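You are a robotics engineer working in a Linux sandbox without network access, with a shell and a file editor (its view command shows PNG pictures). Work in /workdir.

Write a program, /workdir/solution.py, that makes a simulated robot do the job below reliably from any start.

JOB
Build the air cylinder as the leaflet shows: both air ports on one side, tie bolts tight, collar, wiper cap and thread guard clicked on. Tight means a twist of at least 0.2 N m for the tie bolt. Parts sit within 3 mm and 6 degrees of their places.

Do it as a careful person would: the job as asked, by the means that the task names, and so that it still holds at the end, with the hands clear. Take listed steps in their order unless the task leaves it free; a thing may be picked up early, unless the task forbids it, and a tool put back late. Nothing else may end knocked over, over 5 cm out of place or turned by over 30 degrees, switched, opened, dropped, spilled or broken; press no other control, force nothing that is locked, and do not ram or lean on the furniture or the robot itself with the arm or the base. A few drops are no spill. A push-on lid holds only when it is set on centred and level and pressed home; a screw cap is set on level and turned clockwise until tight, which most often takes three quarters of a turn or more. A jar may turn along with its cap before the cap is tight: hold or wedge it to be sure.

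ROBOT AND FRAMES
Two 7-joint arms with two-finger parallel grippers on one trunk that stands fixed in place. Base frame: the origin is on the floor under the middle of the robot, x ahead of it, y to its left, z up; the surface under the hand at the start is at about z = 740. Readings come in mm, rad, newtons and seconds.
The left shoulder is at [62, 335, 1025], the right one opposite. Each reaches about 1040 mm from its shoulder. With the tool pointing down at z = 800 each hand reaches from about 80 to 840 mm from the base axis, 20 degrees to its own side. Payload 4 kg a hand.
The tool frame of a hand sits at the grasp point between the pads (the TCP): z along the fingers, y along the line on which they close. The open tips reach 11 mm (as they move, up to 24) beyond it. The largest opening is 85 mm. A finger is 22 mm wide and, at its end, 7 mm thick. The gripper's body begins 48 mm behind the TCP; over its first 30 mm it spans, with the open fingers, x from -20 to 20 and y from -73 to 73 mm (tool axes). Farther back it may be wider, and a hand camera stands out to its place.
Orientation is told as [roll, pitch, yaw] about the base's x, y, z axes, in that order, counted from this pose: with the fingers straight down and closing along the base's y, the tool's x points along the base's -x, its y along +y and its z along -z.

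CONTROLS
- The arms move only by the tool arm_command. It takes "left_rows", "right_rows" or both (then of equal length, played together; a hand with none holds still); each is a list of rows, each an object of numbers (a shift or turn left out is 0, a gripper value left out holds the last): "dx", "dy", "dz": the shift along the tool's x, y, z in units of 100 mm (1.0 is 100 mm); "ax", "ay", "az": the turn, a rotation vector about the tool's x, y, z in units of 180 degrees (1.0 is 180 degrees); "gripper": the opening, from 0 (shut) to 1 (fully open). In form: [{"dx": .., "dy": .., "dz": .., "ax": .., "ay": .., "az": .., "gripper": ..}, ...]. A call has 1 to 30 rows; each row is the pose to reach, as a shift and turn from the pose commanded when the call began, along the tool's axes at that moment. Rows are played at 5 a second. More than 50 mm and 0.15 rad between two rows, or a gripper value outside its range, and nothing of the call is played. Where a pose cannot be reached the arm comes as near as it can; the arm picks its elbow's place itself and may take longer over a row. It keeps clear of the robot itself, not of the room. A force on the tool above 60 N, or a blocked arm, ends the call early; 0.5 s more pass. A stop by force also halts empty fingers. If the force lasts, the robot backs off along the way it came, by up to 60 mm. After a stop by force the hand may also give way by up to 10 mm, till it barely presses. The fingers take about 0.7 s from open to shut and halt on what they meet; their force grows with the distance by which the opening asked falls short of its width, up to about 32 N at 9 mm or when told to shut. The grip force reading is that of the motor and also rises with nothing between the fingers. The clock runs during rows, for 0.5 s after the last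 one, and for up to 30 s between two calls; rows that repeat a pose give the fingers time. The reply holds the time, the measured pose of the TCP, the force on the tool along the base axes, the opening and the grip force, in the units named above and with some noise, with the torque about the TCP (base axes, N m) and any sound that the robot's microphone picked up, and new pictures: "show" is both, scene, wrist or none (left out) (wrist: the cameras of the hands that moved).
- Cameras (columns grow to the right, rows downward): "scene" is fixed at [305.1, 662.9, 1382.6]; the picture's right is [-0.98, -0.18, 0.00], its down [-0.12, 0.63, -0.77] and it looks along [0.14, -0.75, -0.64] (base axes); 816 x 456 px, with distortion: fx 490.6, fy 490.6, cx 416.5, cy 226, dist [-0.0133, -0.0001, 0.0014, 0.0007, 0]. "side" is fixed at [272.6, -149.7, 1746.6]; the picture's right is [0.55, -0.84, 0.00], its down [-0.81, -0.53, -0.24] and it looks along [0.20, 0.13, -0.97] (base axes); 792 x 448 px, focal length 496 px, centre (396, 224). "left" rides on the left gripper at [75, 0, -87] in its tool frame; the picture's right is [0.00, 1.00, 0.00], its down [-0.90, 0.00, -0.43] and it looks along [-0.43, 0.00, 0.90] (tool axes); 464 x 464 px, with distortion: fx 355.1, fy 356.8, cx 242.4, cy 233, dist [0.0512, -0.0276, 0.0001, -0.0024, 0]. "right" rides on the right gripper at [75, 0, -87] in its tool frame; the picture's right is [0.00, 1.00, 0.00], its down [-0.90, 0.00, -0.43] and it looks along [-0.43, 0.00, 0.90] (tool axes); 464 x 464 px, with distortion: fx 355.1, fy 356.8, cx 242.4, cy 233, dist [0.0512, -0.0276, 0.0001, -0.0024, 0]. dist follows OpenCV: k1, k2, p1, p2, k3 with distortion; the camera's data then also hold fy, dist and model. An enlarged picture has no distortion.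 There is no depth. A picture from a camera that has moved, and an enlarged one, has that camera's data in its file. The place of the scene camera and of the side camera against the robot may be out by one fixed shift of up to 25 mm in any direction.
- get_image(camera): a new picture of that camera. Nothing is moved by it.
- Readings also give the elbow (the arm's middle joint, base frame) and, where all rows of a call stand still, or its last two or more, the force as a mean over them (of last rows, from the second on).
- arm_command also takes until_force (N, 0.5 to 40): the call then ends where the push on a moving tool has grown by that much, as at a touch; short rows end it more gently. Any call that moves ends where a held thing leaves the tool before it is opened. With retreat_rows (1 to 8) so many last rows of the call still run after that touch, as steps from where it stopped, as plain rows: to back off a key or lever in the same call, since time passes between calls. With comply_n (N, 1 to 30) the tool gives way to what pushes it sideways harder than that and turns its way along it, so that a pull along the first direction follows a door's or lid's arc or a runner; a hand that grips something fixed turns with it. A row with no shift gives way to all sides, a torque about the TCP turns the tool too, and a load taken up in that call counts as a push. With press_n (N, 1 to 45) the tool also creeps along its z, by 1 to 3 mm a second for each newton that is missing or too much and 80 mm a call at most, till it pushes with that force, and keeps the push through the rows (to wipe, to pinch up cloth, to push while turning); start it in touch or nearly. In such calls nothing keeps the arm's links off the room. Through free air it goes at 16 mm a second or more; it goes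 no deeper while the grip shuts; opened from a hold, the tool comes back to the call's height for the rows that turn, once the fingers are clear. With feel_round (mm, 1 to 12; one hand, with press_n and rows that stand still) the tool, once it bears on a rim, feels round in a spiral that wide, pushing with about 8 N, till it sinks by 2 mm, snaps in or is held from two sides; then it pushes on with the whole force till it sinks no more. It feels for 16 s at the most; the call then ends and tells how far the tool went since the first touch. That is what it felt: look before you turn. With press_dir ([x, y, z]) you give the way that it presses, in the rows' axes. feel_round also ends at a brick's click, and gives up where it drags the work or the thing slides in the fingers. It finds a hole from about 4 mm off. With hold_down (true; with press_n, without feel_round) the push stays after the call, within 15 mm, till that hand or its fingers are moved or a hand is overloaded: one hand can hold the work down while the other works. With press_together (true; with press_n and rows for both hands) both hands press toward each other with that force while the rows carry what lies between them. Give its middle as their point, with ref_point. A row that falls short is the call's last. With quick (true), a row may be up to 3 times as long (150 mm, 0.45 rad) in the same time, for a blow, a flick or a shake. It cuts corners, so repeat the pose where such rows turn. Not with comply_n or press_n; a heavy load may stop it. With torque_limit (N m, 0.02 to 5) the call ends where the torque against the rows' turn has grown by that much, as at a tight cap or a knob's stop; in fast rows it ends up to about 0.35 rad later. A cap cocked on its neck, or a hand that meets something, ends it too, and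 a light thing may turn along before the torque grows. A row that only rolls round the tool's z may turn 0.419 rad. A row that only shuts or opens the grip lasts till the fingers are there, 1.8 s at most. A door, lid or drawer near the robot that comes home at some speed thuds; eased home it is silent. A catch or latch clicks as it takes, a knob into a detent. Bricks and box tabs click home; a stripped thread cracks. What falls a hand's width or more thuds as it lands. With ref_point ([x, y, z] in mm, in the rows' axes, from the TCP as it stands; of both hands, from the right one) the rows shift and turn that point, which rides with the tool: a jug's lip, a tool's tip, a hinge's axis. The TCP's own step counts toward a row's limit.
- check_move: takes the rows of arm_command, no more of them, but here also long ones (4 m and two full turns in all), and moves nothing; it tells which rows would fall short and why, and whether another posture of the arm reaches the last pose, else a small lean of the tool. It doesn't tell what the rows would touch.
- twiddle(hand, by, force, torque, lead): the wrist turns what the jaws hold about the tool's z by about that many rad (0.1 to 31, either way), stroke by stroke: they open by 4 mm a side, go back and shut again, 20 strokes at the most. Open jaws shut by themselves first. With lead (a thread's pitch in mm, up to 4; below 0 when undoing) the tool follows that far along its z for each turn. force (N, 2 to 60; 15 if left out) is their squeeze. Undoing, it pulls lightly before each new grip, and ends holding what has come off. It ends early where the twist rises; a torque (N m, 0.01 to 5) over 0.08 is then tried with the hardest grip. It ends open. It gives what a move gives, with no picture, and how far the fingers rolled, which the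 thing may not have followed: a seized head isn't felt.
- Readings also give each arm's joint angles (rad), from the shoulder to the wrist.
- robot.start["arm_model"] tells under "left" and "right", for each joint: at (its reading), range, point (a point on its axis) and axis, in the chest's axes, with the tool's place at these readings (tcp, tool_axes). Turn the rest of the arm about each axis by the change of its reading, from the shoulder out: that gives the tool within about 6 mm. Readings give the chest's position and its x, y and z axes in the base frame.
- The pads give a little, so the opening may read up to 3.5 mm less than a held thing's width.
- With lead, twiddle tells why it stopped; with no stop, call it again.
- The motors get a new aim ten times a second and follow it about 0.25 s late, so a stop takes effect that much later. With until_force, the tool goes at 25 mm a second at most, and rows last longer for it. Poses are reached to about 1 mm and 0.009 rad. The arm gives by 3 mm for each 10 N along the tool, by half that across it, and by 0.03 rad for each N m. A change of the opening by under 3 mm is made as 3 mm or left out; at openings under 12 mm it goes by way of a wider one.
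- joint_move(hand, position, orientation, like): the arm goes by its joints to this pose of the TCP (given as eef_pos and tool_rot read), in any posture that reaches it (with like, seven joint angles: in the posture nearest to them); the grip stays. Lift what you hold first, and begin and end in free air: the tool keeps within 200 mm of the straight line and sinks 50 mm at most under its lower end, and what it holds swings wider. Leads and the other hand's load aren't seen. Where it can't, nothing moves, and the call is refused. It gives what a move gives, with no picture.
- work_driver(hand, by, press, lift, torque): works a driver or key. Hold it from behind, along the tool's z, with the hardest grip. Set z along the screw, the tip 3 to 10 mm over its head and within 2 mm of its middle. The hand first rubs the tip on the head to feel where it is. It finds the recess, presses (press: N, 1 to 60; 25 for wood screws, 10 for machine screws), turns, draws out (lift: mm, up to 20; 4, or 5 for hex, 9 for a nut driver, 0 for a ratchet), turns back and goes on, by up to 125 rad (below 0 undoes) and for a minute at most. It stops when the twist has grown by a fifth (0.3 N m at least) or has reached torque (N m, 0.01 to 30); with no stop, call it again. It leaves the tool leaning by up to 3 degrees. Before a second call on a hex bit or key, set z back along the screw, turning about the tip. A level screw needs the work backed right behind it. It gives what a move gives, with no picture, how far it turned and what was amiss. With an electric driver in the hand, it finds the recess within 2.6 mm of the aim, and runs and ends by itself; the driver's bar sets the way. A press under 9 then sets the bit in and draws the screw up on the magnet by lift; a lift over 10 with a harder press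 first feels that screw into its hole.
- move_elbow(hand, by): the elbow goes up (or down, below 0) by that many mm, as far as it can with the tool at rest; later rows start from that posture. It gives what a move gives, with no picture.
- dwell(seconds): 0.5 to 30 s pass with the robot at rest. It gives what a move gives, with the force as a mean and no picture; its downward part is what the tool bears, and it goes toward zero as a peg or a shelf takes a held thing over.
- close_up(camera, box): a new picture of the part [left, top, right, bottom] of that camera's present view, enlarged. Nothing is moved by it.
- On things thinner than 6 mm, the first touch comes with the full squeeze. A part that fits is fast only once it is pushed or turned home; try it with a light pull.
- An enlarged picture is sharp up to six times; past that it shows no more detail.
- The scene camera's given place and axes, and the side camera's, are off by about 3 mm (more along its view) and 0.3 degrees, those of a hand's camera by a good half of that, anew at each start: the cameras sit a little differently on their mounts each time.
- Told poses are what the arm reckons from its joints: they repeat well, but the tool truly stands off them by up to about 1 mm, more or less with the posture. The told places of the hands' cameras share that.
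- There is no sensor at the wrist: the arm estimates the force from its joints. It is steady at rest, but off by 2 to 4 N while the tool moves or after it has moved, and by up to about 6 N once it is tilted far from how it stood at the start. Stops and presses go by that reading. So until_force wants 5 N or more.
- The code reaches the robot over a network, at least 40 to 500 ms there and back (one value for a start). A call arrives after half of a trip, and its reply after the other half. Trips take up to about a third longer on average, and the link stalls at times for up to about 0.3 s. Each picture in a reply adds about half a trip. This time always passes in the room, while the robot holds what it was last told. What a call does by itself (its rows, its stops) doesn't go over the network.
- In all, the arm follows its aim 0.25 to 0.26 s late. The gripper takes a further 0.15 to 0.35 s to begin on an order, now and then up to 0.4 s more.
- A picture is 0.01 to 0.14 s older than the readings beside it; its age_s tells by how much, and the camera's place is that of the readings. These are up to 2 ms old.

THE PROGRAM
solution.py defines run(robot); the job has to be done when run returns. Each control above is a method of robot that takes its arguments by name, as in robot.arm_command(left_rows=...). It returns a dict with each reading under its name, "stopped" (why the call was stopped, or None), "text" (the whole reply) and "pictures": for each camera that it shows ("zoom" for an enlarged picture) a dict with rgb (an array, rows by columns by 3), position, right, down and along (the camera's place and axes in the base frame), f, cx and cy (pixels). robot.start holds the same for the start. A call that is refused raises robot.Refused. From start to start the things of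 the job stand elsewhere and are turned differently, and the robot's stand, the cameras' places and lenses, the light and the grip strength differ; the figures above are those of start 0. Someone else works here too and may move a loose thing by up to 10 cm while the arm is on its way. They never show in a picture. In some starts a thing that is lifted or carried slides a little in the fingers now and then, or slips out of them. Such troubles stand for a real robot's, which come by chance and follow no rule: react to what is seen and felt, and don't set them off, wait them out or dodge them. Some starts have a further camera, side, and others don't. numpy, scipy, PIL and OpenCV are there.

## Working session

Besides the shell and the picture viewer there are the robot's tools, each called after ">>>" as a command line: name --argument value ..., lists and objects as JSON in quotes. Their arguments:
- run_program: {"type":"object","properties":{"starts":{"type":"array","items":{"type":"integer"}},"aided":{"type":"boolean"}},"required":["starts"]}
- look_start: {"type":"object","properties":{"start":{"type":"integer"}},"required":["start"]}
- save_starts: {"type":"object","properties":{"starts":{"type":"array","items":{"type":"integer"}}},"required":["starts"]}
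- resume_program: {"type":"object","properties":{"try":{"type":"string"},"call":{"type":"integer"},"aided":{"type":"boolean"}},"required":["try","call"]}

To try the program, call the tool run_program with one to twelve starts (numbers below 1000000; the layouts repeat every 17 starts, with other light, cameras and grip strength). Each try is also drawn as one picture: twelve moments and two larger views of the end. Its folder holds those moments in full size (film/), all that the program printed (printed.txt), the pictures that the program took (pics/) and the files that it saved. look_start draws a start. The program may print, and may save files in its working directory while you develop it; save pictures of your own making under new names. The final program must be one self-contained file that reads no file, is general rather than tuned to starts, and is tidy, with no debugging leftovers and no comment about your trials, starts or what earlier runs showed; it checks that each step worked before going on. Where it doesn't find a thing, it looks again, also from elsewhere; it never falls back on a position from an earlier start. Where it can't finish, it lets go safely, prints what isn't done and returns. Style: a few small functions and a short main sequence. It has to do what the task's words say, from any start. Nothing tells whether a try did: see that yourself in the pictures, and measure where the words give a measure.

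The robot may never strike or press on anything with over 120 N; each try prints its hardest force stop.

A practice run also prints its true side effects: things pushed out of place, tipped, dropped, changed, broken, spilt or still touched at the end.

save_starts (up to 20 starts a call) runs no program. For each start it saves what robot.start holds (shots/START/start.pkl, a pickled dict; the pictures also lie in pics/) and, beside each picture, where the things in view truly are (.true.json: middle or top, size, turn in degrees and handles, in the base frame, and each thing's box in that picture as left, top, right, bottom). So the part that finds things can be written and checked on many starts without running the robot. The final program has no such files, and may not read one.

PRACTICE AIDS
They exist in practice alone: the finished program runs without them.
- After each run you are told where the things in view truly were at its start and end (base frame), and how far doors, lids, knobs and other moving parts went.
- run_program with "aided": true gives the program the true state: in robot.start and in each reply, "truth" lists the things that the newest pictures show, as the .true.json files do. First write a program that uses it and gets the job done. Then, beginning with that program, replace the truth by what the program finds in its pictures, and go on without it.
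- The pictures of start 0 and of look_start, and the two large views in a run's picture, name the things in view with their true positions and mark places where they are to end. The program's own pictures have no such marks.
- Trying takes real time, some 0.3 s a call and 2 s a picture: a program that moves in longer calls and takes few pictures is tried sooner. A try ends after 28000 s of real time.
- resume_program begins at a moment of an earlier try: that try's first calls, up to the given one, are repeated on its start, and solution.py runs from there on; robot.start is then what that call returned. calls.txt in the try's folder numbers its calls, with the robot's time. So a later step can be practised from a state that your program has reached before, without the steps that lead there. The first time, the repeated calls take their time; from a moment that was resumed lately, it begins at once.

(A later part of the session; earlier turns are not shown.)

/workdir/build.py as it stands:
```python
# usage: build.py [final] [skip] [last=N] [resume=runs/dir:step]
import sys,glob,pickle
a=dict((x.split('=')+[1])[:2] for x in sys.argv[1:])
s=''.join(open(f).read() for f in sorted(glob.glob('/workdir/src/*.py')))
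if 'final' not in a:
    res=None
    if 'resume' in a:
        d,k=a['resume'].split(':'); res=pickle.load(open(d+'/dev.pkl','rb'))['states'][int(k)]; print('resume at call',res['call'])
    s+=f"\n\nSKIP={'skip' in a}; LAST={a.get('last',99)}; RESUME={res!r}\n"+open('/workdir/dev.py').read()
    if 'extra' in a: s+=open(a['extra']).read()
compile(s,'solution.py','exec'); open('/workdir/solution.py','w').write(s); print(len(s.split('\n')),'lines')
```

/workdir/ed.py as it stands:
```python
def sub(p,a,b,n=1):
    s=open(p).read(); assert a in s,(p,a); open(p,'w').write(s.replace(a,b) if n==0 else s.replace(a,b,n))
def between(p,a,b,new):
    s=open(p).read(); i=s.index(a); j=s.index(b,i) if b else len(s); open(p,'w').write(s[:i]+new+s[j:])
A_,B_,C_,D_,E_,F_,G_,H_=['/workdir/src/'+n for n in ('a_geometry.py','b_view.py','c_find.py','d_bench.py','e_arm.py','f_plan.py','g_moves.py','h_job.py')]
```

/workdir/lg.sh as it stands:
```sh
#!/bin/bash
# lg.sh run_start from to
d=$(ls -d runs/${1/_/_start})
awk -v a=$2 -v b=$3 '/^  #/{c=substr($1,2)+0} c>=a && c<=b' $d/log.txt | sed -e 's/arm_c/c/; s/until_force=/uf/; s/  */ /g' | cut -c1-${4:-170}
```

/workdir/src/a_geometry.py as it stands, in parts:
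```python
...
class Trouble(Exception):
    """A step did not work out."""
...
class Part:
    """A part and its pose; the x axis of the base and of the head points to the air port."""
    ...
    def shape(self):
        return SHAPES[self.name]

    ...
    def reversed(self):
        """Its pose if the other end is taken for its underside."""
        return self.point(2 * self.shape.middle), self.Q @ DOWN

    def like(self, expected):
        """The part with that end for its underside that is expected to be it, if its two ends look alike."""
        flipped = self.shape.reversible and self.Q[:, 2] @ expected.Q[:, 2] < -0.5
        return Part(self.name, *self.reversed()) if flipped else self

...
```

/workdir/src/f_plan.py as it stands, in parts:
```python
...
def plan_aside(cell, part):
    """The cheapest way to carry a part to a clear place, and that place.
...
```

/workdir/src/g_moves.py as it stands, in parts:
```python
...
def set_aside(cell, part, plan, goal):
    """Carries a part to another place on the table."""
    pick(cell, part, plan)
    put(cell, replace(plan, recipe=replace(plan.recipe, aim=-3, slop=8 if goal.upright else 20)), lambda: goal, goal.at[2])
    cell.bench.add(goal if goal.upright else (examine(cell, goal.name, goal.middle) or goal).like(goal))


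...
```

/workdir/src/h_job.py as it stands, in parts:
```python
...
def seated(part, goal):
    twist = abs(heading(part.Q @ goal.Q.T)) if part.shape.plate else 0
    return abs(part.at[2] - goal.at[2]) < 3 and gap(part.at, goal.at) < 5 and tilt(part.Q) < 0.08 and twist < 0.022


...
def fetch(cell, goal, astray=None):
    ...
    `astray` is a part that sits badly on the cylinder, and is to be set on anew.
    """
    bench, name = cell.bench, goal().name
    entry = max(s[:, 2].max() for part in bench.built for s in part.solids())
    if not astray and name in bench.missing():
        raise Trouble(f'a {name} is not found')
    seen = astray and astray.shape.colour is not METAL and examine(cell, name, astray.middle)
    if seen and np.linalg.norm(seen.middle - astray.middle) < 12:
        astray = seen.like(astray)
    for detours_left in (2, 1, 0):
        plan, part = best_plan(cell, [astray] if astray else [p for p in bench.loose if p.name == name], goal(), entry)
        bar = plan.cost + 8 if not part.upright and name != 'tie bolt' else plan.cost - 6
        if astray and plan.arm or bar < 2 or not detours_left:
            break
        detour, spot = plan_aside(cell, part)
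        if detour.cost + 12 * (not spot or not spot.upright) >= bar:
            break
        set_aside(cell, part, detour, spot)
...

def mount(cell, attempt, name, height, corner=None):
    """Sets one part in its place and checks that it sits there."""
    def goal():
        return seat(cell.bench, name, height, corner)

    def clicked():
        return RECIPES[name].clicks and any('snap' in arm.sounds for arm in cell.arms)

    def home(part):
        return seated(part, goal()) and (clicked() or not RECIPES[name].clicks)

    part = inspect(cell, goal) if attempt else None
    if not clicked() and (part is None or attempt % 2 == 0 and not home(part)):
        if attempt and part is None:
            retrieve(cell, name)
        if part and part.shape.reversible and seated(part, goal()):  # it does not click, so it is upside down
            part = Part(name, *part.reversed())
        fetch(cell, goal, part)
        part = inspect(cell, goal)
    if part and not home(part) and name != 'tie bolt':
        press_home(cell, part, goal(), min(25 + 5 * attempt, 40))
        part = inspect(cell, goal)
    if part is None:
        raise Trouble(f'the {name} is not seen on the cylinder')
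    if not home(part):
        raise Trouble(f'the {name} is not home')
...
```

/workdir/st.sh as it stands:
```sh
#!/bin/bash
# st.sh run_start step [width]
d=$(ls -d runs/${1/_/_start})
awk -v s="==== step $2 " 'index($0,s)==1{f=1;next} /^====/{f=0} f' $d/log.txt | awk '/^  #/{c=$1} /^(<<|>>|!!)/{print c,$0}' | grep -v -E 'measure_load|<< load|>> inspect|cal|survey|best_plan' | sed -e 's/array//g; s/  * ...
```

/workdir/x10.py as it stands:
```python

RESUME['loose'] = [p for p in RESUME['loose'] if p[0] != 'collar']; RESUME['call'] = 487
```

View /workdir/m1.png

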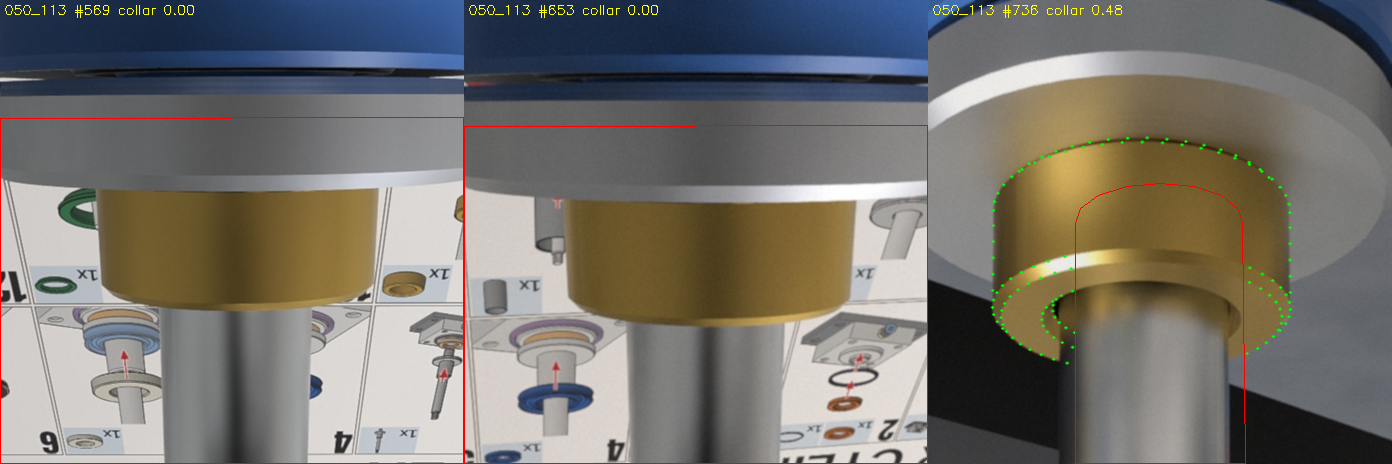

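```bash
cd /workdir; python3 - <<'E'
from ed import *
sub(H_,"""        if part and part.shape.reversible and seated(part, goal()):  # it does not click, so it is upside down
            part = Part(name, *part.reversed())
""","""        if part and part.shape.reversible and seated(part, goal()):
            part = reject(cell, part)
""")
sub(H_,"def mount(",'''def reject(cell, part):
    """Takes a part off that sits in its place but does not click, and notes that it is upside down."""
    plan, spot = plan_aside(cell, part)
    if plan.arm is None:
        raise Trouble(f'no arm can take the {part.name} off')
    set_aside(cell, part, plan, spot)
    spot.at, spot.Q = spot.reversed()


def mount(''')
sub(H_,"            part = reject(cell, part)\n","            reject(cell, part)\n            part = None\n")
sub(H_,"        astray = seen.like(astray)\n","        astray = seen\n")
E
python3 build.py resume=runs/049_start113:9 last=9 extra=x10.py
```

```text
resume at call 315
1972 lines
```

>>> resume_program --try "049_start113" --call 487

```text
start 113: the program ran to its end; ended at 2255 s after 440 calls; force stops 0; side effects: none; picture: runs/051_start113/film.png
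truly, at the start (base frame, mm): cylinder base middle [461.0, 73.0, 762.0], turned -92.0 degrees; barrel seal middle [565.0, -40.0, 755.0], turned -90.0 degrees; bumper ring middle [356.0, -7.0, 744.0], turned -136.0 degrees; piston rod middle [666.0, -235.0, 828.0], turned -177.0 degrees; piston seal middle [320.0, -105.0, 744.0], turned 89.0 degrees; guide ring middle [389.0, -197.0, 745.0], turned 57.0 degrees; magnet ring middle [420.0, 212.0, 744.0], turned -61.0 degrees; piston seal middle [299.0, -213.0, 744.0], turned -16.0 degrees; piston disc middle [307.0, 158.0, 744.0], turned -60.0 degrees; cylinder barrel middle [452.0, -94.0, 788.0], turned -150.0 degrees; stepped seal middle [572.0, 288.0, 745.0], turned -163.0 degrees; cylinder head middle [446.0, -365.0, 759.0], turned -113.0 degrees; guide bush middle [534.0, 196.0, 753.0], turned 2.0 degrees; tie bolt middle [566.0, -111.0, 826.0], turned -90.0 degrees; tie bolt middle [566.0, -167.0, 826.0], turned -90.0 degrees; tie bolt middle [566.0, -223.0, 826.0], turned -90.0 degrees
truly, at the end (base frame, mm): cylinder base middle [462.0, 73.0, 762.0], turned -92.0 degrees; barrel seal middle [470.0, 73.0, 776.0], turned 73.0 degrees; bumper ring middle [470.0, 73.0, 784.0], turned -138.0 degrees; piston rod middle [470.0, 73.0, 852.0], turned -165.0 degrees; piston seal middle [470.0, 73.0, 825.0], turned 69.0 degrees; guide ring middle [470.0, 74.0, 808.0], turned 37.0 degrees; magnet ring middle [470.0, 73.0, 817.0], turned -66.0 degrees; piston seal middle [471.0, 73.0, 798.0], turned 174.0 degrees; piston disc middle [470.0, 73.0, 834.0], turned -17.0 degrees; cylinder barrel middle [452.0, -94.0, 788.0], turned -150.0 degrees; stepped seal middle [572.0, 288.0, 745.0], turned -163.0 degrees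; cylinder head middle [446.0, -365.0, 759.0], turned -113.0 degrees; guide bush middle [534.0, 196.0, 753.0], turned 2.0 degrees; tie bolt middle [566.0, -111.0, 826.0], turned -90.0 degrees; tie bolt middle [566.0, -167.0, 826.0], turned -90.0 degrees; tie bolt middle [566.0, -223.0, 826.0], turned -90.0 degrees
[9#487] Trouble: a collar is not found
[9#529] Trouble: the collar is not home
[9#565] Trouble: the collar slipped out of the fingers
[9#607] Trouble: the collar is not home
[9#662] Trouble: stopped in row 1 (right hand): the arm was blocked (upper arm on something outsid
[9#765] Trouble: the collar is not home
[9#822] Trouble: the collar slipped out of the fingers
[10#924] Not done: mount the barrel; mount the stepped seal; mount the head; set in tie bolt 1; set
MB 274 t 2254.6 real 423 calls 927
```

```bash
cd /workdir; ./st.sh 051_113 9 170; grep HEARD runs/051_start113/log.txt | cut -c1-160; ./lg.sh 051_113 556 566 170; ./lg.sh 051_113 645 663 170; ./lg.sh 051_113 812 823 170
```

```text
 !! Trouble: a collar is not found
#514 << inspect (([-0.21, -0.2 , 0.43]), ([0.3, -0.1, 92.6]))
#514 >> press_home 
#529 << inspect (([0.19, 0.25, 0.41]), ([0. , -0.1, -0.2]))
#529 !! Trouble: the collar is not home
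#556 << inspect (([0.06, 0.56, 0.38]), ([0.4, -0.1, 92.6]))
#556 << plan_aside collar cost 3.3 (([347.5, -70.5, 740. ]), ([0., 0., 1.]), 28) 0s
#556 >> set_aside 
#556 >> pick collar [470.28 72.35 838.38] right cost 3.3 lean 0.6 rise 0
#565 !! Trouble: the collar slipped out of the fingers
#592 << inspect (([-0.1 , 0.37, 0.48]), ([0.5, 0. , 92.9]))
#592 >> press_home 
#607 << inspect (([0.11, 0.68, 0.25]), ([0.3, -0.1, 92.3]))
#607 !! Trouble: the collar is not home
#634 << inspect (([-0.02, 0.78, -0.24]), ([0.2, -0.2, -0.2]))
#634 << plan_aside collar cost 3.4 (([347.5, -70.5, 740. ]), ([0., 0., 1.]), 28) 0s
#634 >> set_aside 
#634 >> pick collar [470.39 72.71 837.76] right cost 3.4 lean 0.6 rise 0
#643 >> put goal [347.5 -70.5 740. ] entry 740
#650 << plan_aside collar cost 22.2 (([347.5, -22.5, 754. ]), ([0., 1., 0.]), 28) 13s
#650 >> set_aside 
#650 >> pick collar [347.5 -70.5 751. ] right cost 22.2 lean 0.45 rise 0
#659 >> put goal [347.5 -22.5 754. ] entry 754
#662 !! Trouble: stopped in row 1 (right hand): the arm was blocked (upper arm on something outside); the commanded pose is now the measured one
#701 << inspect None
#713 << identify collar near [347. -68. 745.] views 3 score 0.54 (([347.07, -68.85, 745.5 ]), ([0., 0., 1.])) 2s
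#725 << identify collar near [347. -69. 746.] views 3 score 0.61 (([346.87, -69.3 , 745.5 ]), ([0., 0., 1.])) 3s
#725 >> pick collar [346.87 -69.3 740. ] left cost 1.8 lean 0.0 rise 31
#734 >> put goal [468.19 73.43 838. ] entry 940
#748 << inspect (([0.41, 0.03, 1.23]), ([0.4, 0.1, 0.1]))
#748 >> press_home 
#765 << inspect (([0.39, -0.5 , 1.83]), ([0.4, 0.3, -0.5]))
#765 !! Trouble: the collar is not home
#792 << inspect (([0.82, 0.18, -0.08]), ([0.3, -0.3, -0.1]))
#792 << plan_aside collar cost 3.4 (([347.5, -70.5, 740. ]), ([0., 0., 1.]), 28) 0s
#792 >> set_aside 
#792 >> pick collar [471.13 72.01 837.92] right cost 3.4 lean 0.6 rise 0
#801 >> put goal [347.5 -70.5 740. ] entry 740
#809 << plan_aside collar cost 23.9 (([335.5, 49.5, 754. ]), ([-0., -1., 0.]), 28) 13s
#809 >> set_aside 
#809 >> pick collar [347.5 -70.5 751. ] left cost 23.9 lean 0.45 rise 0
#820 >> put goal [335.5 49.5 754. ] entry 754
#822 !! Trouble: the collar slipped out of the fingers
#856 << inspect None
#868 << identify collar near [303. -77. 746.] views 3 score 0.70 (([303.09, -77.68, 745.5 ]), ([0., 0., 1.])) 2s
#880 << identify collar near [303. -78. 746.] views 3 score 0.48 (([303.15, -77.58, 745.5 ]), ([0., 0., 1.])) 2s
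#886 >> pick collar [303.15 -77.58 740. ] right cost 2.0 lean 0.3 rise 28
#895 >> put goal [470.43 71.66 838. ] entry 940
#909 << inspect (([0.48, -0.13, 1.37]), ([-0.2, -0.1, -0.1]))
#909 >> press_home 
#924 << inspect (([0.3 , 0.29, 0.58]), ([0.3, -0.1, 92.1]))
  #821 arm_c l t1992.8 n5  p[342.7, -68.4, 970.8] F[1.5, 0.7, 2.0] w0.0 STOP stopped in row 4 (left hand): the held thing left the tool; the comman HEARD thud
  #915 arm_c r t2233.2 n9 press_n=40 p[470.9, 65.2, 874.5] F[-5.0, -6.1, 40.1] w17.6 HEARD snap
 #556 close_up right
 fit collar [470.29 72.62 838.01] moved [-0.12 0.33 0.01] rot [ 0.2 -0.1 177.9] score 0.68 col 0.40 vis 0.69
 fit collar [470.28 72.35 838.38] moved [ 0.16 -0.54 -1.72] rot [ 0.4 -0.1 -89.5] score 0.68 col 0.42 vis 0.69
<< inspect (array([0.06, 0.56, 0.38]), array([ 0.4, -0.1, 92.6]))
 judged 0.23 dz 0.0 col 0.42 vis 0.71
<< plan_aside collar cost 3.3 (array([347.5, -70.5, 740. ]), array([0., 0., 1.]), 28) 0s
>> set_aside 
>> pick collar [470.28 72.35 838.38] right cost 3.3 lean 0.6 rise 0
 #557 c r t1339.6 n2 p[470.1, 26.8, 973.7] F[2.1, 0.8, 0.1] w84.8
 #558 joint r t1343.0 n0 p[475.2, 67.5, 975.1] F[1.9, 0.4, -1.9] w84.8
 #559 c r t1346.3 n3 uf12 p[475.0, 67.5, 915.6] F[1.1, 2.0, -0.6] w42.0
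 #560 close_up right
 fit collar [470.38 72.39 837.92] moved [ 0.1 0.05 -0.46] rot [ 0.4 -0.1 -89.5] score 0.55 col 0.58 vis 0.74
 #561 c r t1347.5 n2 p[475.4, 67.6, 905.2] F[1.9, 1.3, -1.1] w42.0
 #562 c r t1350.5 n12 uf6 p[474.8, 67.6, 865.0] F[1.2, 1.6, -0.5] w42.0
 #563 c r t1352.5 n4 p[474.9, 67.6, 865.1] F[1.2, 1.6, -0.4] w27.6
 #564 c r t1354.2 n6 p[475.3, 67.2, 884.4] F[1.0, 0.6, -4.4] w16.1 STOP stopped in row 6 (right hand): the held thing left the tool; the comma
 #565 c r t1356.0 n4 p[475.2, 67.2, 884.4] F[0.9, 0.8, -2.3] w36.0
!! Trouble: the collar slipped out of the fingers
>> survey 
 #566 c r t1357.5 n4 p[474.8, 67.5, 976.1] F[0.8, 1.9, -1.3] w36.0
 #645 joint r t1512.2 n0 p[341.4, -66.7, 987.4] F[0.5, 0.3, 0.2] w27.6
 #646 c r t1521.4 n7 uf12 p[341.8, -66.9, 779.4] F[0.9, 1.2, 0.6] w27.1
 #647 c r t1522.4 n2 p[341.9, -66.8, 771.8] F[1.1, 0.3, 1.3] w27.1
 #648 c r t1523.8 n4 uf6 p[341.8, -66.6, 767.1] F[0.8, 0.4, 2.5] w27.1 STOP stopped in row 4 (right hand): the force on the tool changed by as muc
 #649 c r t1525.6 n4 p[341.8, -66.6, 767.1] F[0.9, 0.4, 2.3] w42.0
 #650 c r t1527.2 n5 p[342.5, -66.6, 791.8] F[1.2, 0.3, 1.7] w42.0
<< best_plan cost inf 0s
<< plan_aside collar cost 22.2 (array([347.5, -22.5, 754. ]), array([0., 1., 0.]), 28) 13s
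>> set_aside 
>> pick collar [347.5 -70.5 751. ] right cost 22.2 lean 0.45 rise 0
 #651 c r t1542.3 n6 p[341.1, -67.0, 974.8] F[0.9, -0.7, 1.1] w42.0
 #652 joint r t1543.7 n0 p[343.4, -67.7, 974.4] F[1.3, -0.6, 1.5] w42.0
 #653 c r t1550.0 n5 uf12 p[342.9, -67.5, 837.4] F[1.6, -0.3, 1.7] w42.0
 #654 close_up right
 fit collar [347.37 -70.11 750.8 ] moved [-0.13 0.39 -0.2 ] rot [-0. -0. -2.4] score 0.56 col 0.73 vis 1.00
 #655 c r t1551.2 n2 p[342.2, -67.3, 827.8] F[0.7, -0.4, 1.3] w42.0
 #656 c r t1555.2 n17 uf6 p[342.7, -67.3, 767.2] F[0.5, 0.1, 1.3] w42.0
 #657 c r t1557.3 n4 p[342.7, -67.3, 767.2] F[0.7, 0.1, 1.4] w27.1
 #658 c r t1559.1 n6 p[342.3, -67.4, 787.4] F[0.8, 1.0, 0.3] w27.1
 #659 c r t1560.7 n5 p[342.1, -67.6, 837.7] F[1.7, -0.4, 1.9] w27.1
>> put goal [347.5 -22.5 754. ] entry 754
 #660 c r t1562.3 n5 p[342.8, -66.5, 988.1] F[1.2, 0.6, 0.5] w27.1
 #661 joint r t1568.8 n0 p[347.1, -38.8, 979.2] F[1.2, 0.2, -1.5] w27.1
 #662 c r t1571.2 n7 uf12 p[347.1, -37.8, 979.4] F[1.4, 0.4, -1.5] w27.1 STOP stopped in row 1 (right hand): the arm was blocked (upper arm on somet
!! Trouble: stopped in row 1 (right hand): the arm was blocked (upper arm on something outside); the commanded pose is now the measured one
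 #663 joint r t1577.5 n0 p[342.8, -67.6, 988.0] F[1.5, 0.9, 1.2] w27.1
 #812 c r t1968.8 n2 uf12 p[240.1, -329.5, 1120.1] F[2.0, 0.9, 0.4] w85.2
 #813 joint l t1974.4 n0 p[341.8, -70.5, 974.6] F[2.1, 0.9, 3.8] w85.2
 #814 c l t1980.7 n5 uf12 p[342.0, -70.5, 837.6] F[1.6, -0.3, 1.7] w42.4
 #815 close_up left
 fit collar [347.61 -69.38 750.85] moved [ 0.11 1.12 -0.15] rot [-0. -0. -2.3] score 0.56 col 0.76 vis 1.00
 #816 c l t1981.9 n2 p[341.7, -68.5, 827.1] F[1.2, 0.6, 3.7] w42.4
 #817 c l t1985.9 n17 uf6 p[342.3, -68.9, 767.7] F[1.5, 0.0, 2.3] w42.4
 #818 c l t1987.9 n4 p[342.3, -69.2, 767.8] F[2.7, -1.0, 5.0] w26.8
 #819 c l t1989.8 n6 p[342.1, -69.0, 787.7] F[0.4, 2.0, 3.2] w26.8
 #820 c l t1991.4 n5 p[341.9, -68.8, 837.4] F[-0.1, 2.0, 1.4] w26.8
>> put goal [335.5 49.5 754. ] entry 754
 #821 c l t1992.8 n5 p[342.7, -68.4, 970.8] F[1.5, 0.7, 2.0] w0.0 STOP stopped in row 4 (left hand): the held thing left the tool; the comman HEARD thud
 #822 c l t1994.8 n4 p[342.7, -68.5, 970.8] F[1.4, 0.8, 1.9] w34.8
!! Trouble: the collar slipped out of the fingers
>> survey 
 #823 c l t1995.9 n2 p[342.6, -68.6, 974.7] F[1.5, -0.1, 3.6] w34.8
```

```bash
cd /workdir && ls && wc -l src/*.py && cat build.py && diff -r src_bak6 src
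```

```text
ba.py
ba2.py
benches.pkl
build.py
calL0.npy
cand.pkl
core.py
dev.py
dv.py
e1.py
e2.py
e3.py
e4.py
e5.py
ed.py
exp1.py
exp2.py
exp3.py
exp3_full.py
exp4.py
exp5.py
exp_common.py
fitlib.py
lay.py
lg.sh
m1.png
m2.png
meas.py
mont.py
ol.py
pics
runs
se.py
sf.py
shots
slides.py
slips.py
solution.py
src
src_bak1
src_bak2
src_bak3
src_bak4
src_bak5
src_bak6
st.sh
start0
t1.py
t10.py
t11.py
t12.py
t13.py
t14.py
t15.py
t16.py
t17.py
t18.pkl
t18.py
t19.py
t2.py
t20.py
t21.py
t22.py
t23.py
t24.py
t25.py
t26.py
t27.py
t28.py
t29.py
t3.py
t4.py
t5.py
t6.py
t7.py
t8.py
t9.py
vt.py
x1.py
x10.py
x2.py
x3.py
x4.py
x5.py
x6.py
x7.py
x8.py
x9.py
xlib.py
  233 src/a_geometry.py
  168 src/b_view.py
  218 src/c_find.py
  219 src/d_bench.py
  200 src/e_arm.py
  237 src/f_plan.py
  305 src/g_moves.py
  258 src/h_job.py
 1838 total
# usage: build.py [final] [skip] [last=N] [resume=runs/dir:step]
import sys,glob,pickle
a=dict((x.split('=')+[1])[:2] for x in sys.argv[1:])
s=''.join(open(f).read() for f in sorted(glob.glob('/workdir/src/*.py')))
if 'final' not in a:
    res=None
    if 'resume' in a:
        d,k=a['resume'].split(':'); res=pickle.load(open(d+'/dev.pkl','rb'))['states'][int(k)]; print('resume at call',res['call'])
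    s+=f"\n\nSKIP={'skip' in a}; LAST={a.get('last',99)}; RESUME={res!r}\n"+open('/workdir/dev.py').read()
    if 'extra' in a: s+=open(a['extra']).read()
compile(s,'solution.py','exec'); open('/workdir/solution.py','w').write(s); print(len(s.split('\n')),'lines')
diff -r src_bak6/a_geometry.py src/a_geometry.py
163,164c163,164
<                          (10.5, 65.5), (8, 65.5), (8, 159.5), (5.8, 161), (5.8, 175), (4.8, 176), (0, 176)], (13, 24, 28), METAL,
<                         hulls=[drum(24, 24, 29), drum(12, 0, 65), drum(8, 65, 160), drum(6, 160, 176)]),
---
>                          (10.5, 65.5), (8, 65.5), (8, 159.5), (5.8, 161), (5.8, 175), (4.8, 176), (0, 176)],
>                         (13, 24, 28), METAL, hulls=[drum(24, 24, 29), drum(12, 0, 65), drum(8, 65, 160), drum(6, 160, 176)]),
222a223,227
> 
>     def like(self, expected):
>         """The part with that end for its underside that is expected to be it, if its two ends look alike."""
>         flipped = self.shape.reversible and self.Q[:, 2] @ expected.Q[:, 2] < -0.5
>         return Part(self.name, *self.reversed()) if flipped else self
diff -r src_bak6/c_find.py src/c_find.py
5a6
> SMALL = ('collar', 'guide bush', 'wiper cap', 'thread guard')
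diff -r src_bak6/d_bench.py src/d_bench.py
201a202
>         wanted = sorted(PLAIN_FIRST, key=self.missing().count)  # a lost part is easily taken for one that is not
206,209c207,212
<         wanted = list(PLAIN_FIRST)
<         for part in self.loose + self.built:
<             hide(part.solids())
<             wanted.remove(part.name)
---
>         for part in self.built + self.loose:
>             if part.name in wanted:
>                 wanted.remove(part.name)
>                 hide(part.solids())
>             else:
>                 self.remove(part)
diff -r src_bak6/f_plan.py src/f_plan.py
27c27
<     'bumper ring': Recipe(31, aim=6.5, squeeze=31, lean=0.45),
---
>     'bumper ring': Recipe(31, 0, aim=6.5, squeeze=31, lean=0.45),
50c50
<     'collar': Recipe(28, sides=(5, 10)),
---
>     'collar': Recipe(28, sides=(5, 10), flips=True),
diff -r src_bak6/g_moves.py src/g_moves.py
11c11
<         self.faults = Trouble, robot.Refused
---
>         self.faults = Trouble, robot.Refused, ValueError  # the last one from a fit that has nothing to go by
69,77c69,85
<     """Looks at a place from three sides. Returns the part in whatever pose it has there, or None."""
<     arms, views = cell.arms, []
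<     for _ in range(3):
<         cost, arm, at, R = plan_look(cell, arms, near, SPINS, (0.1, 0.3, -0.1, -0.3), (300, 340, 380), views)
<         if np.isfinite(cost):
<             cell.travel(arm, at, R, OPEN)
<             arms, views = [arm], views + [arm.zoom(near[None], 130)]
<     score, part = cell.bench.identify(views, name, near) if views else (0, None)
<     return part if score > 0.22 else None
---
>     """Looks at a place from three sides, and then more closely if the part is small.
> 
>     Returns the part in whatever pose it has there, or None.
>     """
>     arms, part = cell.arms, None
>     for reach, distances in ((130, (300, 340, 380)), (35, (240, 280, 330, 380)))[:1 if name not in SMALL else 2]:
>         views = []
>         for _ in range(3):
>             cost, arm, at, R = plan_look(cell, arms, near, SPINS, (0.1, 0.3, -0.1, -0.3), distances, views)
>             if np.isfinite(cost):
>                 cell.travel(arm, at, R, OPEN)
>                 arms, views = [arm], views + [arm.zoom(near[None], reach)]
>         score, seen = cell.bench.identify(views, name, near) if views else (0, None)
>         if score < 0.22:
>             break
>         part, near = seen, seen.middle
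>     return part
214c222
<     if not credible(view, seen, score):
---
>     if not credible(view, seen, score) or part.name in SMALL and score < 0.33:
276c284
<     cell.bench.add(goal if goal.upright else examine(cell, goal.name, goal.middle) or goal)
---
>     cell.bench.add(goal if goal.upright else (examine(cell, goal.name, goal.middle) or goal).like(goal))
diff -r src_bak6/h_job.py src/h_job.py
123a124,132
> def reject(cell, part):
>     """Takes a part off that sits in its place but does not click, and notes that it is upside down."""
>     plan, spot = plan_aside(cell, part)
>     if plan.arm is None:
>         raise Trouble(f'no arm can take the {part.name} off')
>     set_aside(cell, part, plan, spot)
>     spot.at, spot.Q = spot.reversed()
> 
> 
129,130c138,142
<     def unclicked():
<         return RECIPES[name].clicks and attempt < 3 and not any('snap' in arm.sounds for arm in cell.arms)
---
>     def clicked():
>         return RECIPES[name].clicks and any('snap' in arm.sounds for arm in cell.arms)
> 
>     def home(part):
>         return seated(part, goal()) and (clicked() or not RECIPES[name].clicks)
133,135c145
<     if part is None or attempt % 2 == 0 and not seated(part, goal()):
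<         for arm in cell.arms:
<             arm.sounds = ''
---
>     if not clicked() and (part is None or attempt % 2 == 0 and not home(part)):
137a148,150
>         if part and part.shape.reversible and seated(part, goal()):
>             reject(cell, part)
>             part = None
140c153
<     if part and (unclicked() or not seated(part, goal())) and name != 'tie bolt':
---
>     if part and not home(part) and name != 'tie bolt':
145c158
<     if not seated(part, goal()) or unclicked():
---
>     if not home(part):
147a161,162
>     for arm in cell.arms:
>         arm.sounds = ''
161c176,177
<     if arm.move(tool_pose(grasp, bolt)[0], step=4, touch=6):
---
>     knob = tool_pose(grasp, bolt)[0]
>     if arm.move(knob, step=4, touch=6) and arm.at[2] > knob[2] + 2.5:
```

```bash
cd /workdir && cat src/h_job.py
```

```text
# ---------------------------------------------------------------- the job

# The steps of the leaflet: each part, and where it sits above the underside of the base.
STACK = (('barrel seal', 34), ('bumper ring', 40), ('piston rod', 24.5), ('piston seal', 53.7), ('guide ring', 63),
         ('magnet ring', 73), ('piston seal', 81), ('piston disc', 89.7), ('collar', 98), ('barrel', 38),
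         ('stepped seal', 128), ('head', 131))
TOP = (('guide bush', 152), ('wiper cap', 169), ('thread guard', 185))
CROSSWISE = (0, 2, 1, 3)  # the corners of the head, in the order in which their bolts are worked on
BOLT_START = 30           # the height of a bolt's tip where its thread takes
RUN_DOWN = 33.5           # how far a bolt turns until it is about to bear on the head
TIGHT = 0.32              # N m
ATTEMPTS = 8


def seat(bench, name, height, corner=None):
    """The pose that a part is to have on the cylinder."""
    anchor = bench.anchor()
    place = np.zeros(3) if corner is None else rz(corner * np.pi / 2) @ HOLE
    return Part(name, np.append(anchor.point(place)[:2], bench.base.at[2] + height), anchor.Q)


def seated(part, goal):
    twist = abs(heading(part.Q @ goal.Q.T)) if part.shape.plate else 0
    return abs(part.at[2] - goal.at[2]) < 3 and gap(part.at, goal.at) < 5 and tilt(part.Q) < 0.08 and twist < 0.022


def over_seat(view, home):
    """The pose at or above its seat in which the view shows a part best, and the score.

    A short part may hang askew, and a wide ring may also have slid off the axis and dipped into what is below.
    """
    def settle(guesses, reach):
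        part = max((judge(view, guess, reach) for guess in guesses), key=lambda t: t[0])[1]
        at, Q, _ = view.fit(part.gauge, part.at, part.Q, 1, (0.4, 0.4, 2, 0.03, 0.03, 0.03))
        sunk = home.at[2] - at[2] + part.shape.radius * tilt(Q)
        score, part = judge(view, Part(home.name, at, Q), 0)
        return score * (sunk < 2.5 + slack or tilt(Q) < 0.08), part

    slack = 8 if RECIPES[home.name].inside else 0
    found = [settle([home.raised(h) for h in np.arange(-3, 48, 1.5)], 0.7)]
    if found[0][0] < (0.4 if slack else 0.25) and home.shape.height < 20:
        askew = product(range(-6, 10, 3) if slack else range(0, 44, 3), range(0, slack + 1, 4), SPINS[::3], (0.15, 0.3))
        found.append(settle([Part(home.name, home.at + rz(a) @ [-off, 0, h + slope * home.shape.radius], rz(a) @ ry(slope))
                             for h, off, a, slope in askew], 2.5))
    return max(found, key=lambda t: t[0])


def inspect(cell, goal):
    """Looks for a part on the cylinder, from a second side unless it is seen in the pose that `goal()` gives."""
    face, yaws, found = goal().shape.face[2] * UP, SPINS, [(0.18, None)]
    for _ in range(2):
        arm = view_cylinder(cell, cell.arms, goal().at + face + 10 * UP, yaws)
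        home = goal()
        view = arm.zoom(np.vstack([home.showpiece(), home.raised(45).showpiece()]), 6)
        score, part = over_seat(view.hide(cell.bench.in_front_of(None, (home.at + face)[2])), home)
        found.append((score * (1.3 if seated(part, home) else 1), part))
        if score > 0.18 and seated(part, home):
            break
        yaws = yaws[np.cos(yaws - heading(arm.R @ DOWN)) < 0.4]
    return max(found, key=lambda t: t[0])[1]


def press_home(cell, part, home, force):
    """Pushes a part down with the tips of the fingers, which straddle the rod; one of them meets its high side."""
    opening, top = 2 * part.shape.face[0] + 2.3, part.shape.height
    above = part.at[2] - home.at[2] + 20
    hand, spins = cloud(opening + 10, opening), np.array([rz(a) for a in SPINS])
    relief, options = cell.bench.relief(cell.bench.flush_with(part)), []
    for arm, lean in product(cell.arms, (0, 0.3, -0.3, 0.56, -0.56, 0.7, -0.7)):
        R = spins @ tool(0, lean)
        at = home.at + top * UP - R @ [11 * np.sign(lean), 0, tip(opening)]
        costs = effort(arm, relief, at, R, hand, above) + cell.change_over(arm) + 20 * abs(spins[..., 0] @ part.Q[:, 2])
        options.append((costs.min(), arm, at[costs.argmin()], R[costs.argmin()]))
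    cost, arm, at, R = min(options, key=lambda t: t[0])
    if np.isfinite(cost):
        cell.travel(arm, at + above * UP, R, opening + 11)
        arm.grip(opening)
        arm.move(at - 3 * UP, step=3, touch=6)
        arm.press(force)
        arm.rise(15)
        arm.grip(opening + 11)


def best_plan(cell, parts, goal, entry):
    """The plan for that one of the parts which is best brought to the goal, and the part. A fallen one comes first."""
    options = [(plan_carry(cell, part, goal, entry, RECIPES[part.name]), part) for part in parts]
    return min(options, key=lambda t: t[0].cost + 12 * t[1].upright)


def fetch(cell, goal, astray=None):
    """Carries a loose part to the cylinder; by way of the table if it has fallen over, or if one arm can't.

    `astray` is a part that sits badly on the cylinder, and is to be set on anew.
    """
    bench, name = cell.bench, goal().name
    entry = max(s[:, 2].max() for part in bench.built for s in part.solids())
    if not astray and name in bench.missing():
        raise Trouble(f'a {name} is not found')
    seen = astray and astray.shape.colour is not METAL and examine(cell, name, astray.middle)
    if seen and np.linalg.norm(seen.middle - astray.middle) < 12:
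        astray = seen
    for detours_left in (2, 1, 0):
        plan, part = best_plan(cell, [astray] if astray else [p for p in bench.loose if p.name == name], goal(), entry)
        bar = plan.cost + 8 if not part.upright and name != 'tie bolt' else plan.cost - 6
        if astray and plan.arm or bar < 2 or not detours_left:
            break
        detour, spot = plan_aside(cell, part)
        if detour.cost + 12 * (not spot or not spot.upright) >= bar:
            break
        set_aside(cell, part, detour, spot)
        astray = None
    if plan.arm is None:
        if part.shape.reversible and tilt(part.Q) > 1.3:
            part.at, part.Q = part.reversed()
        raise Trouble(f'no arm can bring the {name} to the cylinder')
    if cell.witness is not plan.arm:
        view_cylinder(cell, [plan.arm], bench.anchor().point([0, 0, 40]))
    pick(cell, part, plan)
    put(cell, plan, goal, entry)


def reject(cell, part):
    """Takes a part off that sits in its place but does not click, and notes that it is upside down."""
    plan, spot = plan_aside(cell, part)
    if plan.arm is None:
        raise Trouble(f'no arm can take the {part.name} off')
    set_aside(cell, part, plan, spot)
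    spot.at, spot.Q = spot.reversed()


def mount(cell, attempt, name, height, corner=None):
    """Sets one part in its place and checks that it sits there."""
    def goal():
        return seat(cell.bench, name, height, corner)

    def clicked():
        return RECIPES[name].clicks and any('snap' in arm.sounds for arm in cell.arms)

    def home(part):
        return seated(part, goal()) and (clicked() or not RECIPES[name].clicks)

    part = inspect(cell, goal) if attempt else None
    if not clicked() and (part is None or attempt % 2 == 0 and not home(part)):
        if attempt and part is None:
            retrieve(cell, name)
        if part and part.shape.reversible and seated(part, goal()):
            reject(cell, part)
            part = None
        fetch(cell, goal, part)
        part = inspect(cell, goal)
    if part and not home(part) and name != 'tie bolt':
        press_home(cell, part, goal(), min(25 + 5 * attempt, 40))
        part = inspect(cell, goal)
    if part is None:
        raise Trouble(f'the {name} is not seen on the cylinder')
    if not home(part):
        raise Trouble(f'the {name} is not home')
    cell.bench.built.append(Part(name, goal().at, rz(heading(part.Q))))
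    for arm in cell.arms:
        arm.sounds = ''


def screw(cell, bolt, angle):
    """Turns a bolt clockwise by `angle`, or until it is tight. Returns how far it went and whether it is tight."""
    grasp, spins = upright_grasp('tie bolt', 0, 151, 24.8), np.array([rz(a) for a in SPINS])
    at, R = tool_pose(grasp, bolt, spins)
    relief = cell.bench.relief([bolt] + cell.bench.flush_with(bolt))
    costs = np.array([effort(arm, relief, at, R, cloud(38, 24.6), 30) + cell.change_over(arm)
                      + arm.strain(at, rz(1.3) @ R) + arm.strain(at, rz(-1.3) @ R) for arm in cell.arms])
    i, k = np.unravel_index(costs.argmin(), costs.shape)
    arm = cell.arms[i]
    cell.travel(arm, at[k] + 30 * UP, R[k], 38)
    locate_cylinder(cell, arm)
    knob = tool_pose(grasp, bolt)[0]
    if arm.move(knob, step=4, touch=6) and arm.at[2] > knob[2] + 2.5:
        raise arm.mishap('the fingers do not get down round the knob')
    turned, stopped = 0, ''
    while angle - turned > 0.2 and not stopped:
        reply = cell.robot.twiddle(hand=arm.hand, by=float(min(angle - turned, 31)), force=25, torque=TIGHT, lead=1)
        turned, stopped = turned + reply['fingers rolled'], arm.read(reply)
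        bolt.at = bolt.at - reply['fingers rolled'] / (2 * np.pi) * UP
    arm.rise(25)
    return turned, 'torque' in stopped


def tighten(cell, attempt):
    """Runs the bolts down, then goes round them crosswise until none of them gives any more."""
    bolts = [part for part in cell.bench.built if part.name == 'tie bolt']
    for bolt in bolts:
        left = RUN_DOWN - (cell.bench.base.at[2] + BOLT_START - bolt.at[2]) * 2 * np.pi
        if left > 1:
            screw(cell, bolt, left)
    for _ in range(8):
        results = [screw(cell, bolt, 2.5) for bolt in bolts]
        if all(tight and turned < 1 for turned, tight in results):
            return
    raise Trouble('the bolts do not get tight')


def get_ready(cell, attempt):
    """Finds the parts, calibrates the cameras, and brings the base within reach of both arms if it is far off."""
    for arm in cell.arms:
        arm.read(cell.robot.move_elbow(hand=arm.hand, by=100))
    survey(cell, attempt)
    for name in cell.bench.missing() * bool(cell.bench.built):
        retrieve(cell, name)
    if cell.bench.missing():
        raise Trouble('not found: ' + ', '.join(cell.bench.missing()))
    for arm in cell.arms[::-1]:
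        if not arm.correction.any():
            calibrate(cell, arm)
    base = cell.bench.base
    if remoteness(cell, base.at) > 80:
        plan, spot = plan_aside(cell, base)
        if plan.arm and remoteness(cell, spot.at) < remoteness(cell, base.at) - 50:
            set_aside(cell, base, plan, spot)


def persist(cell, task, *args):
    """Carries out a task. After a trouble it empties the hand, looks the bench over, and tries again."""
    for attempt in range(ATTEMPTS):
        try:
            put_back(cell)
            if attempt and task is not get_ready:
                survey(cell, attempt - 1)
            return task(cell, attempt, *args)
        except cell.faults as fault:
            print(f'Trouble: {fault}')
    raise Trouble('it went wrong too often')


def leave(cell):
    """Lets go of whatever is held, and takes the hands clear."""
    for step in (put_back, set_down, Cell.park):
        try:
            step(cell)
        except cell.faults as fault:
            print(f'Trouble: {fault}')


def run(robot):
    cell = Cell(robot)
    steps = [('find the parts', get_ready)]
    steps += [(f'mount the {name}', mount, name, height) for name, height in STACK]
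    steps += [(f'set in tie bolt {k + 1}', mount, 'tie bolt', BOLT_START, corner) for k, corner in enumerate(CROSSWISE)]
    steps += [('tighten the tie bolts', tighten)]
    steps += [(f'mount the {name}', mount, name, height) for name, height in TOP]
    try:
        while steps:
            persist(cell, *steps[0][1:])
            steps.pop(0)
        print('The cylinder is assembled.')
    except Trouble:
        print('Not done: ' + '; '.join(step[0] for step in steps))
    finally:
        leave(cell)
```

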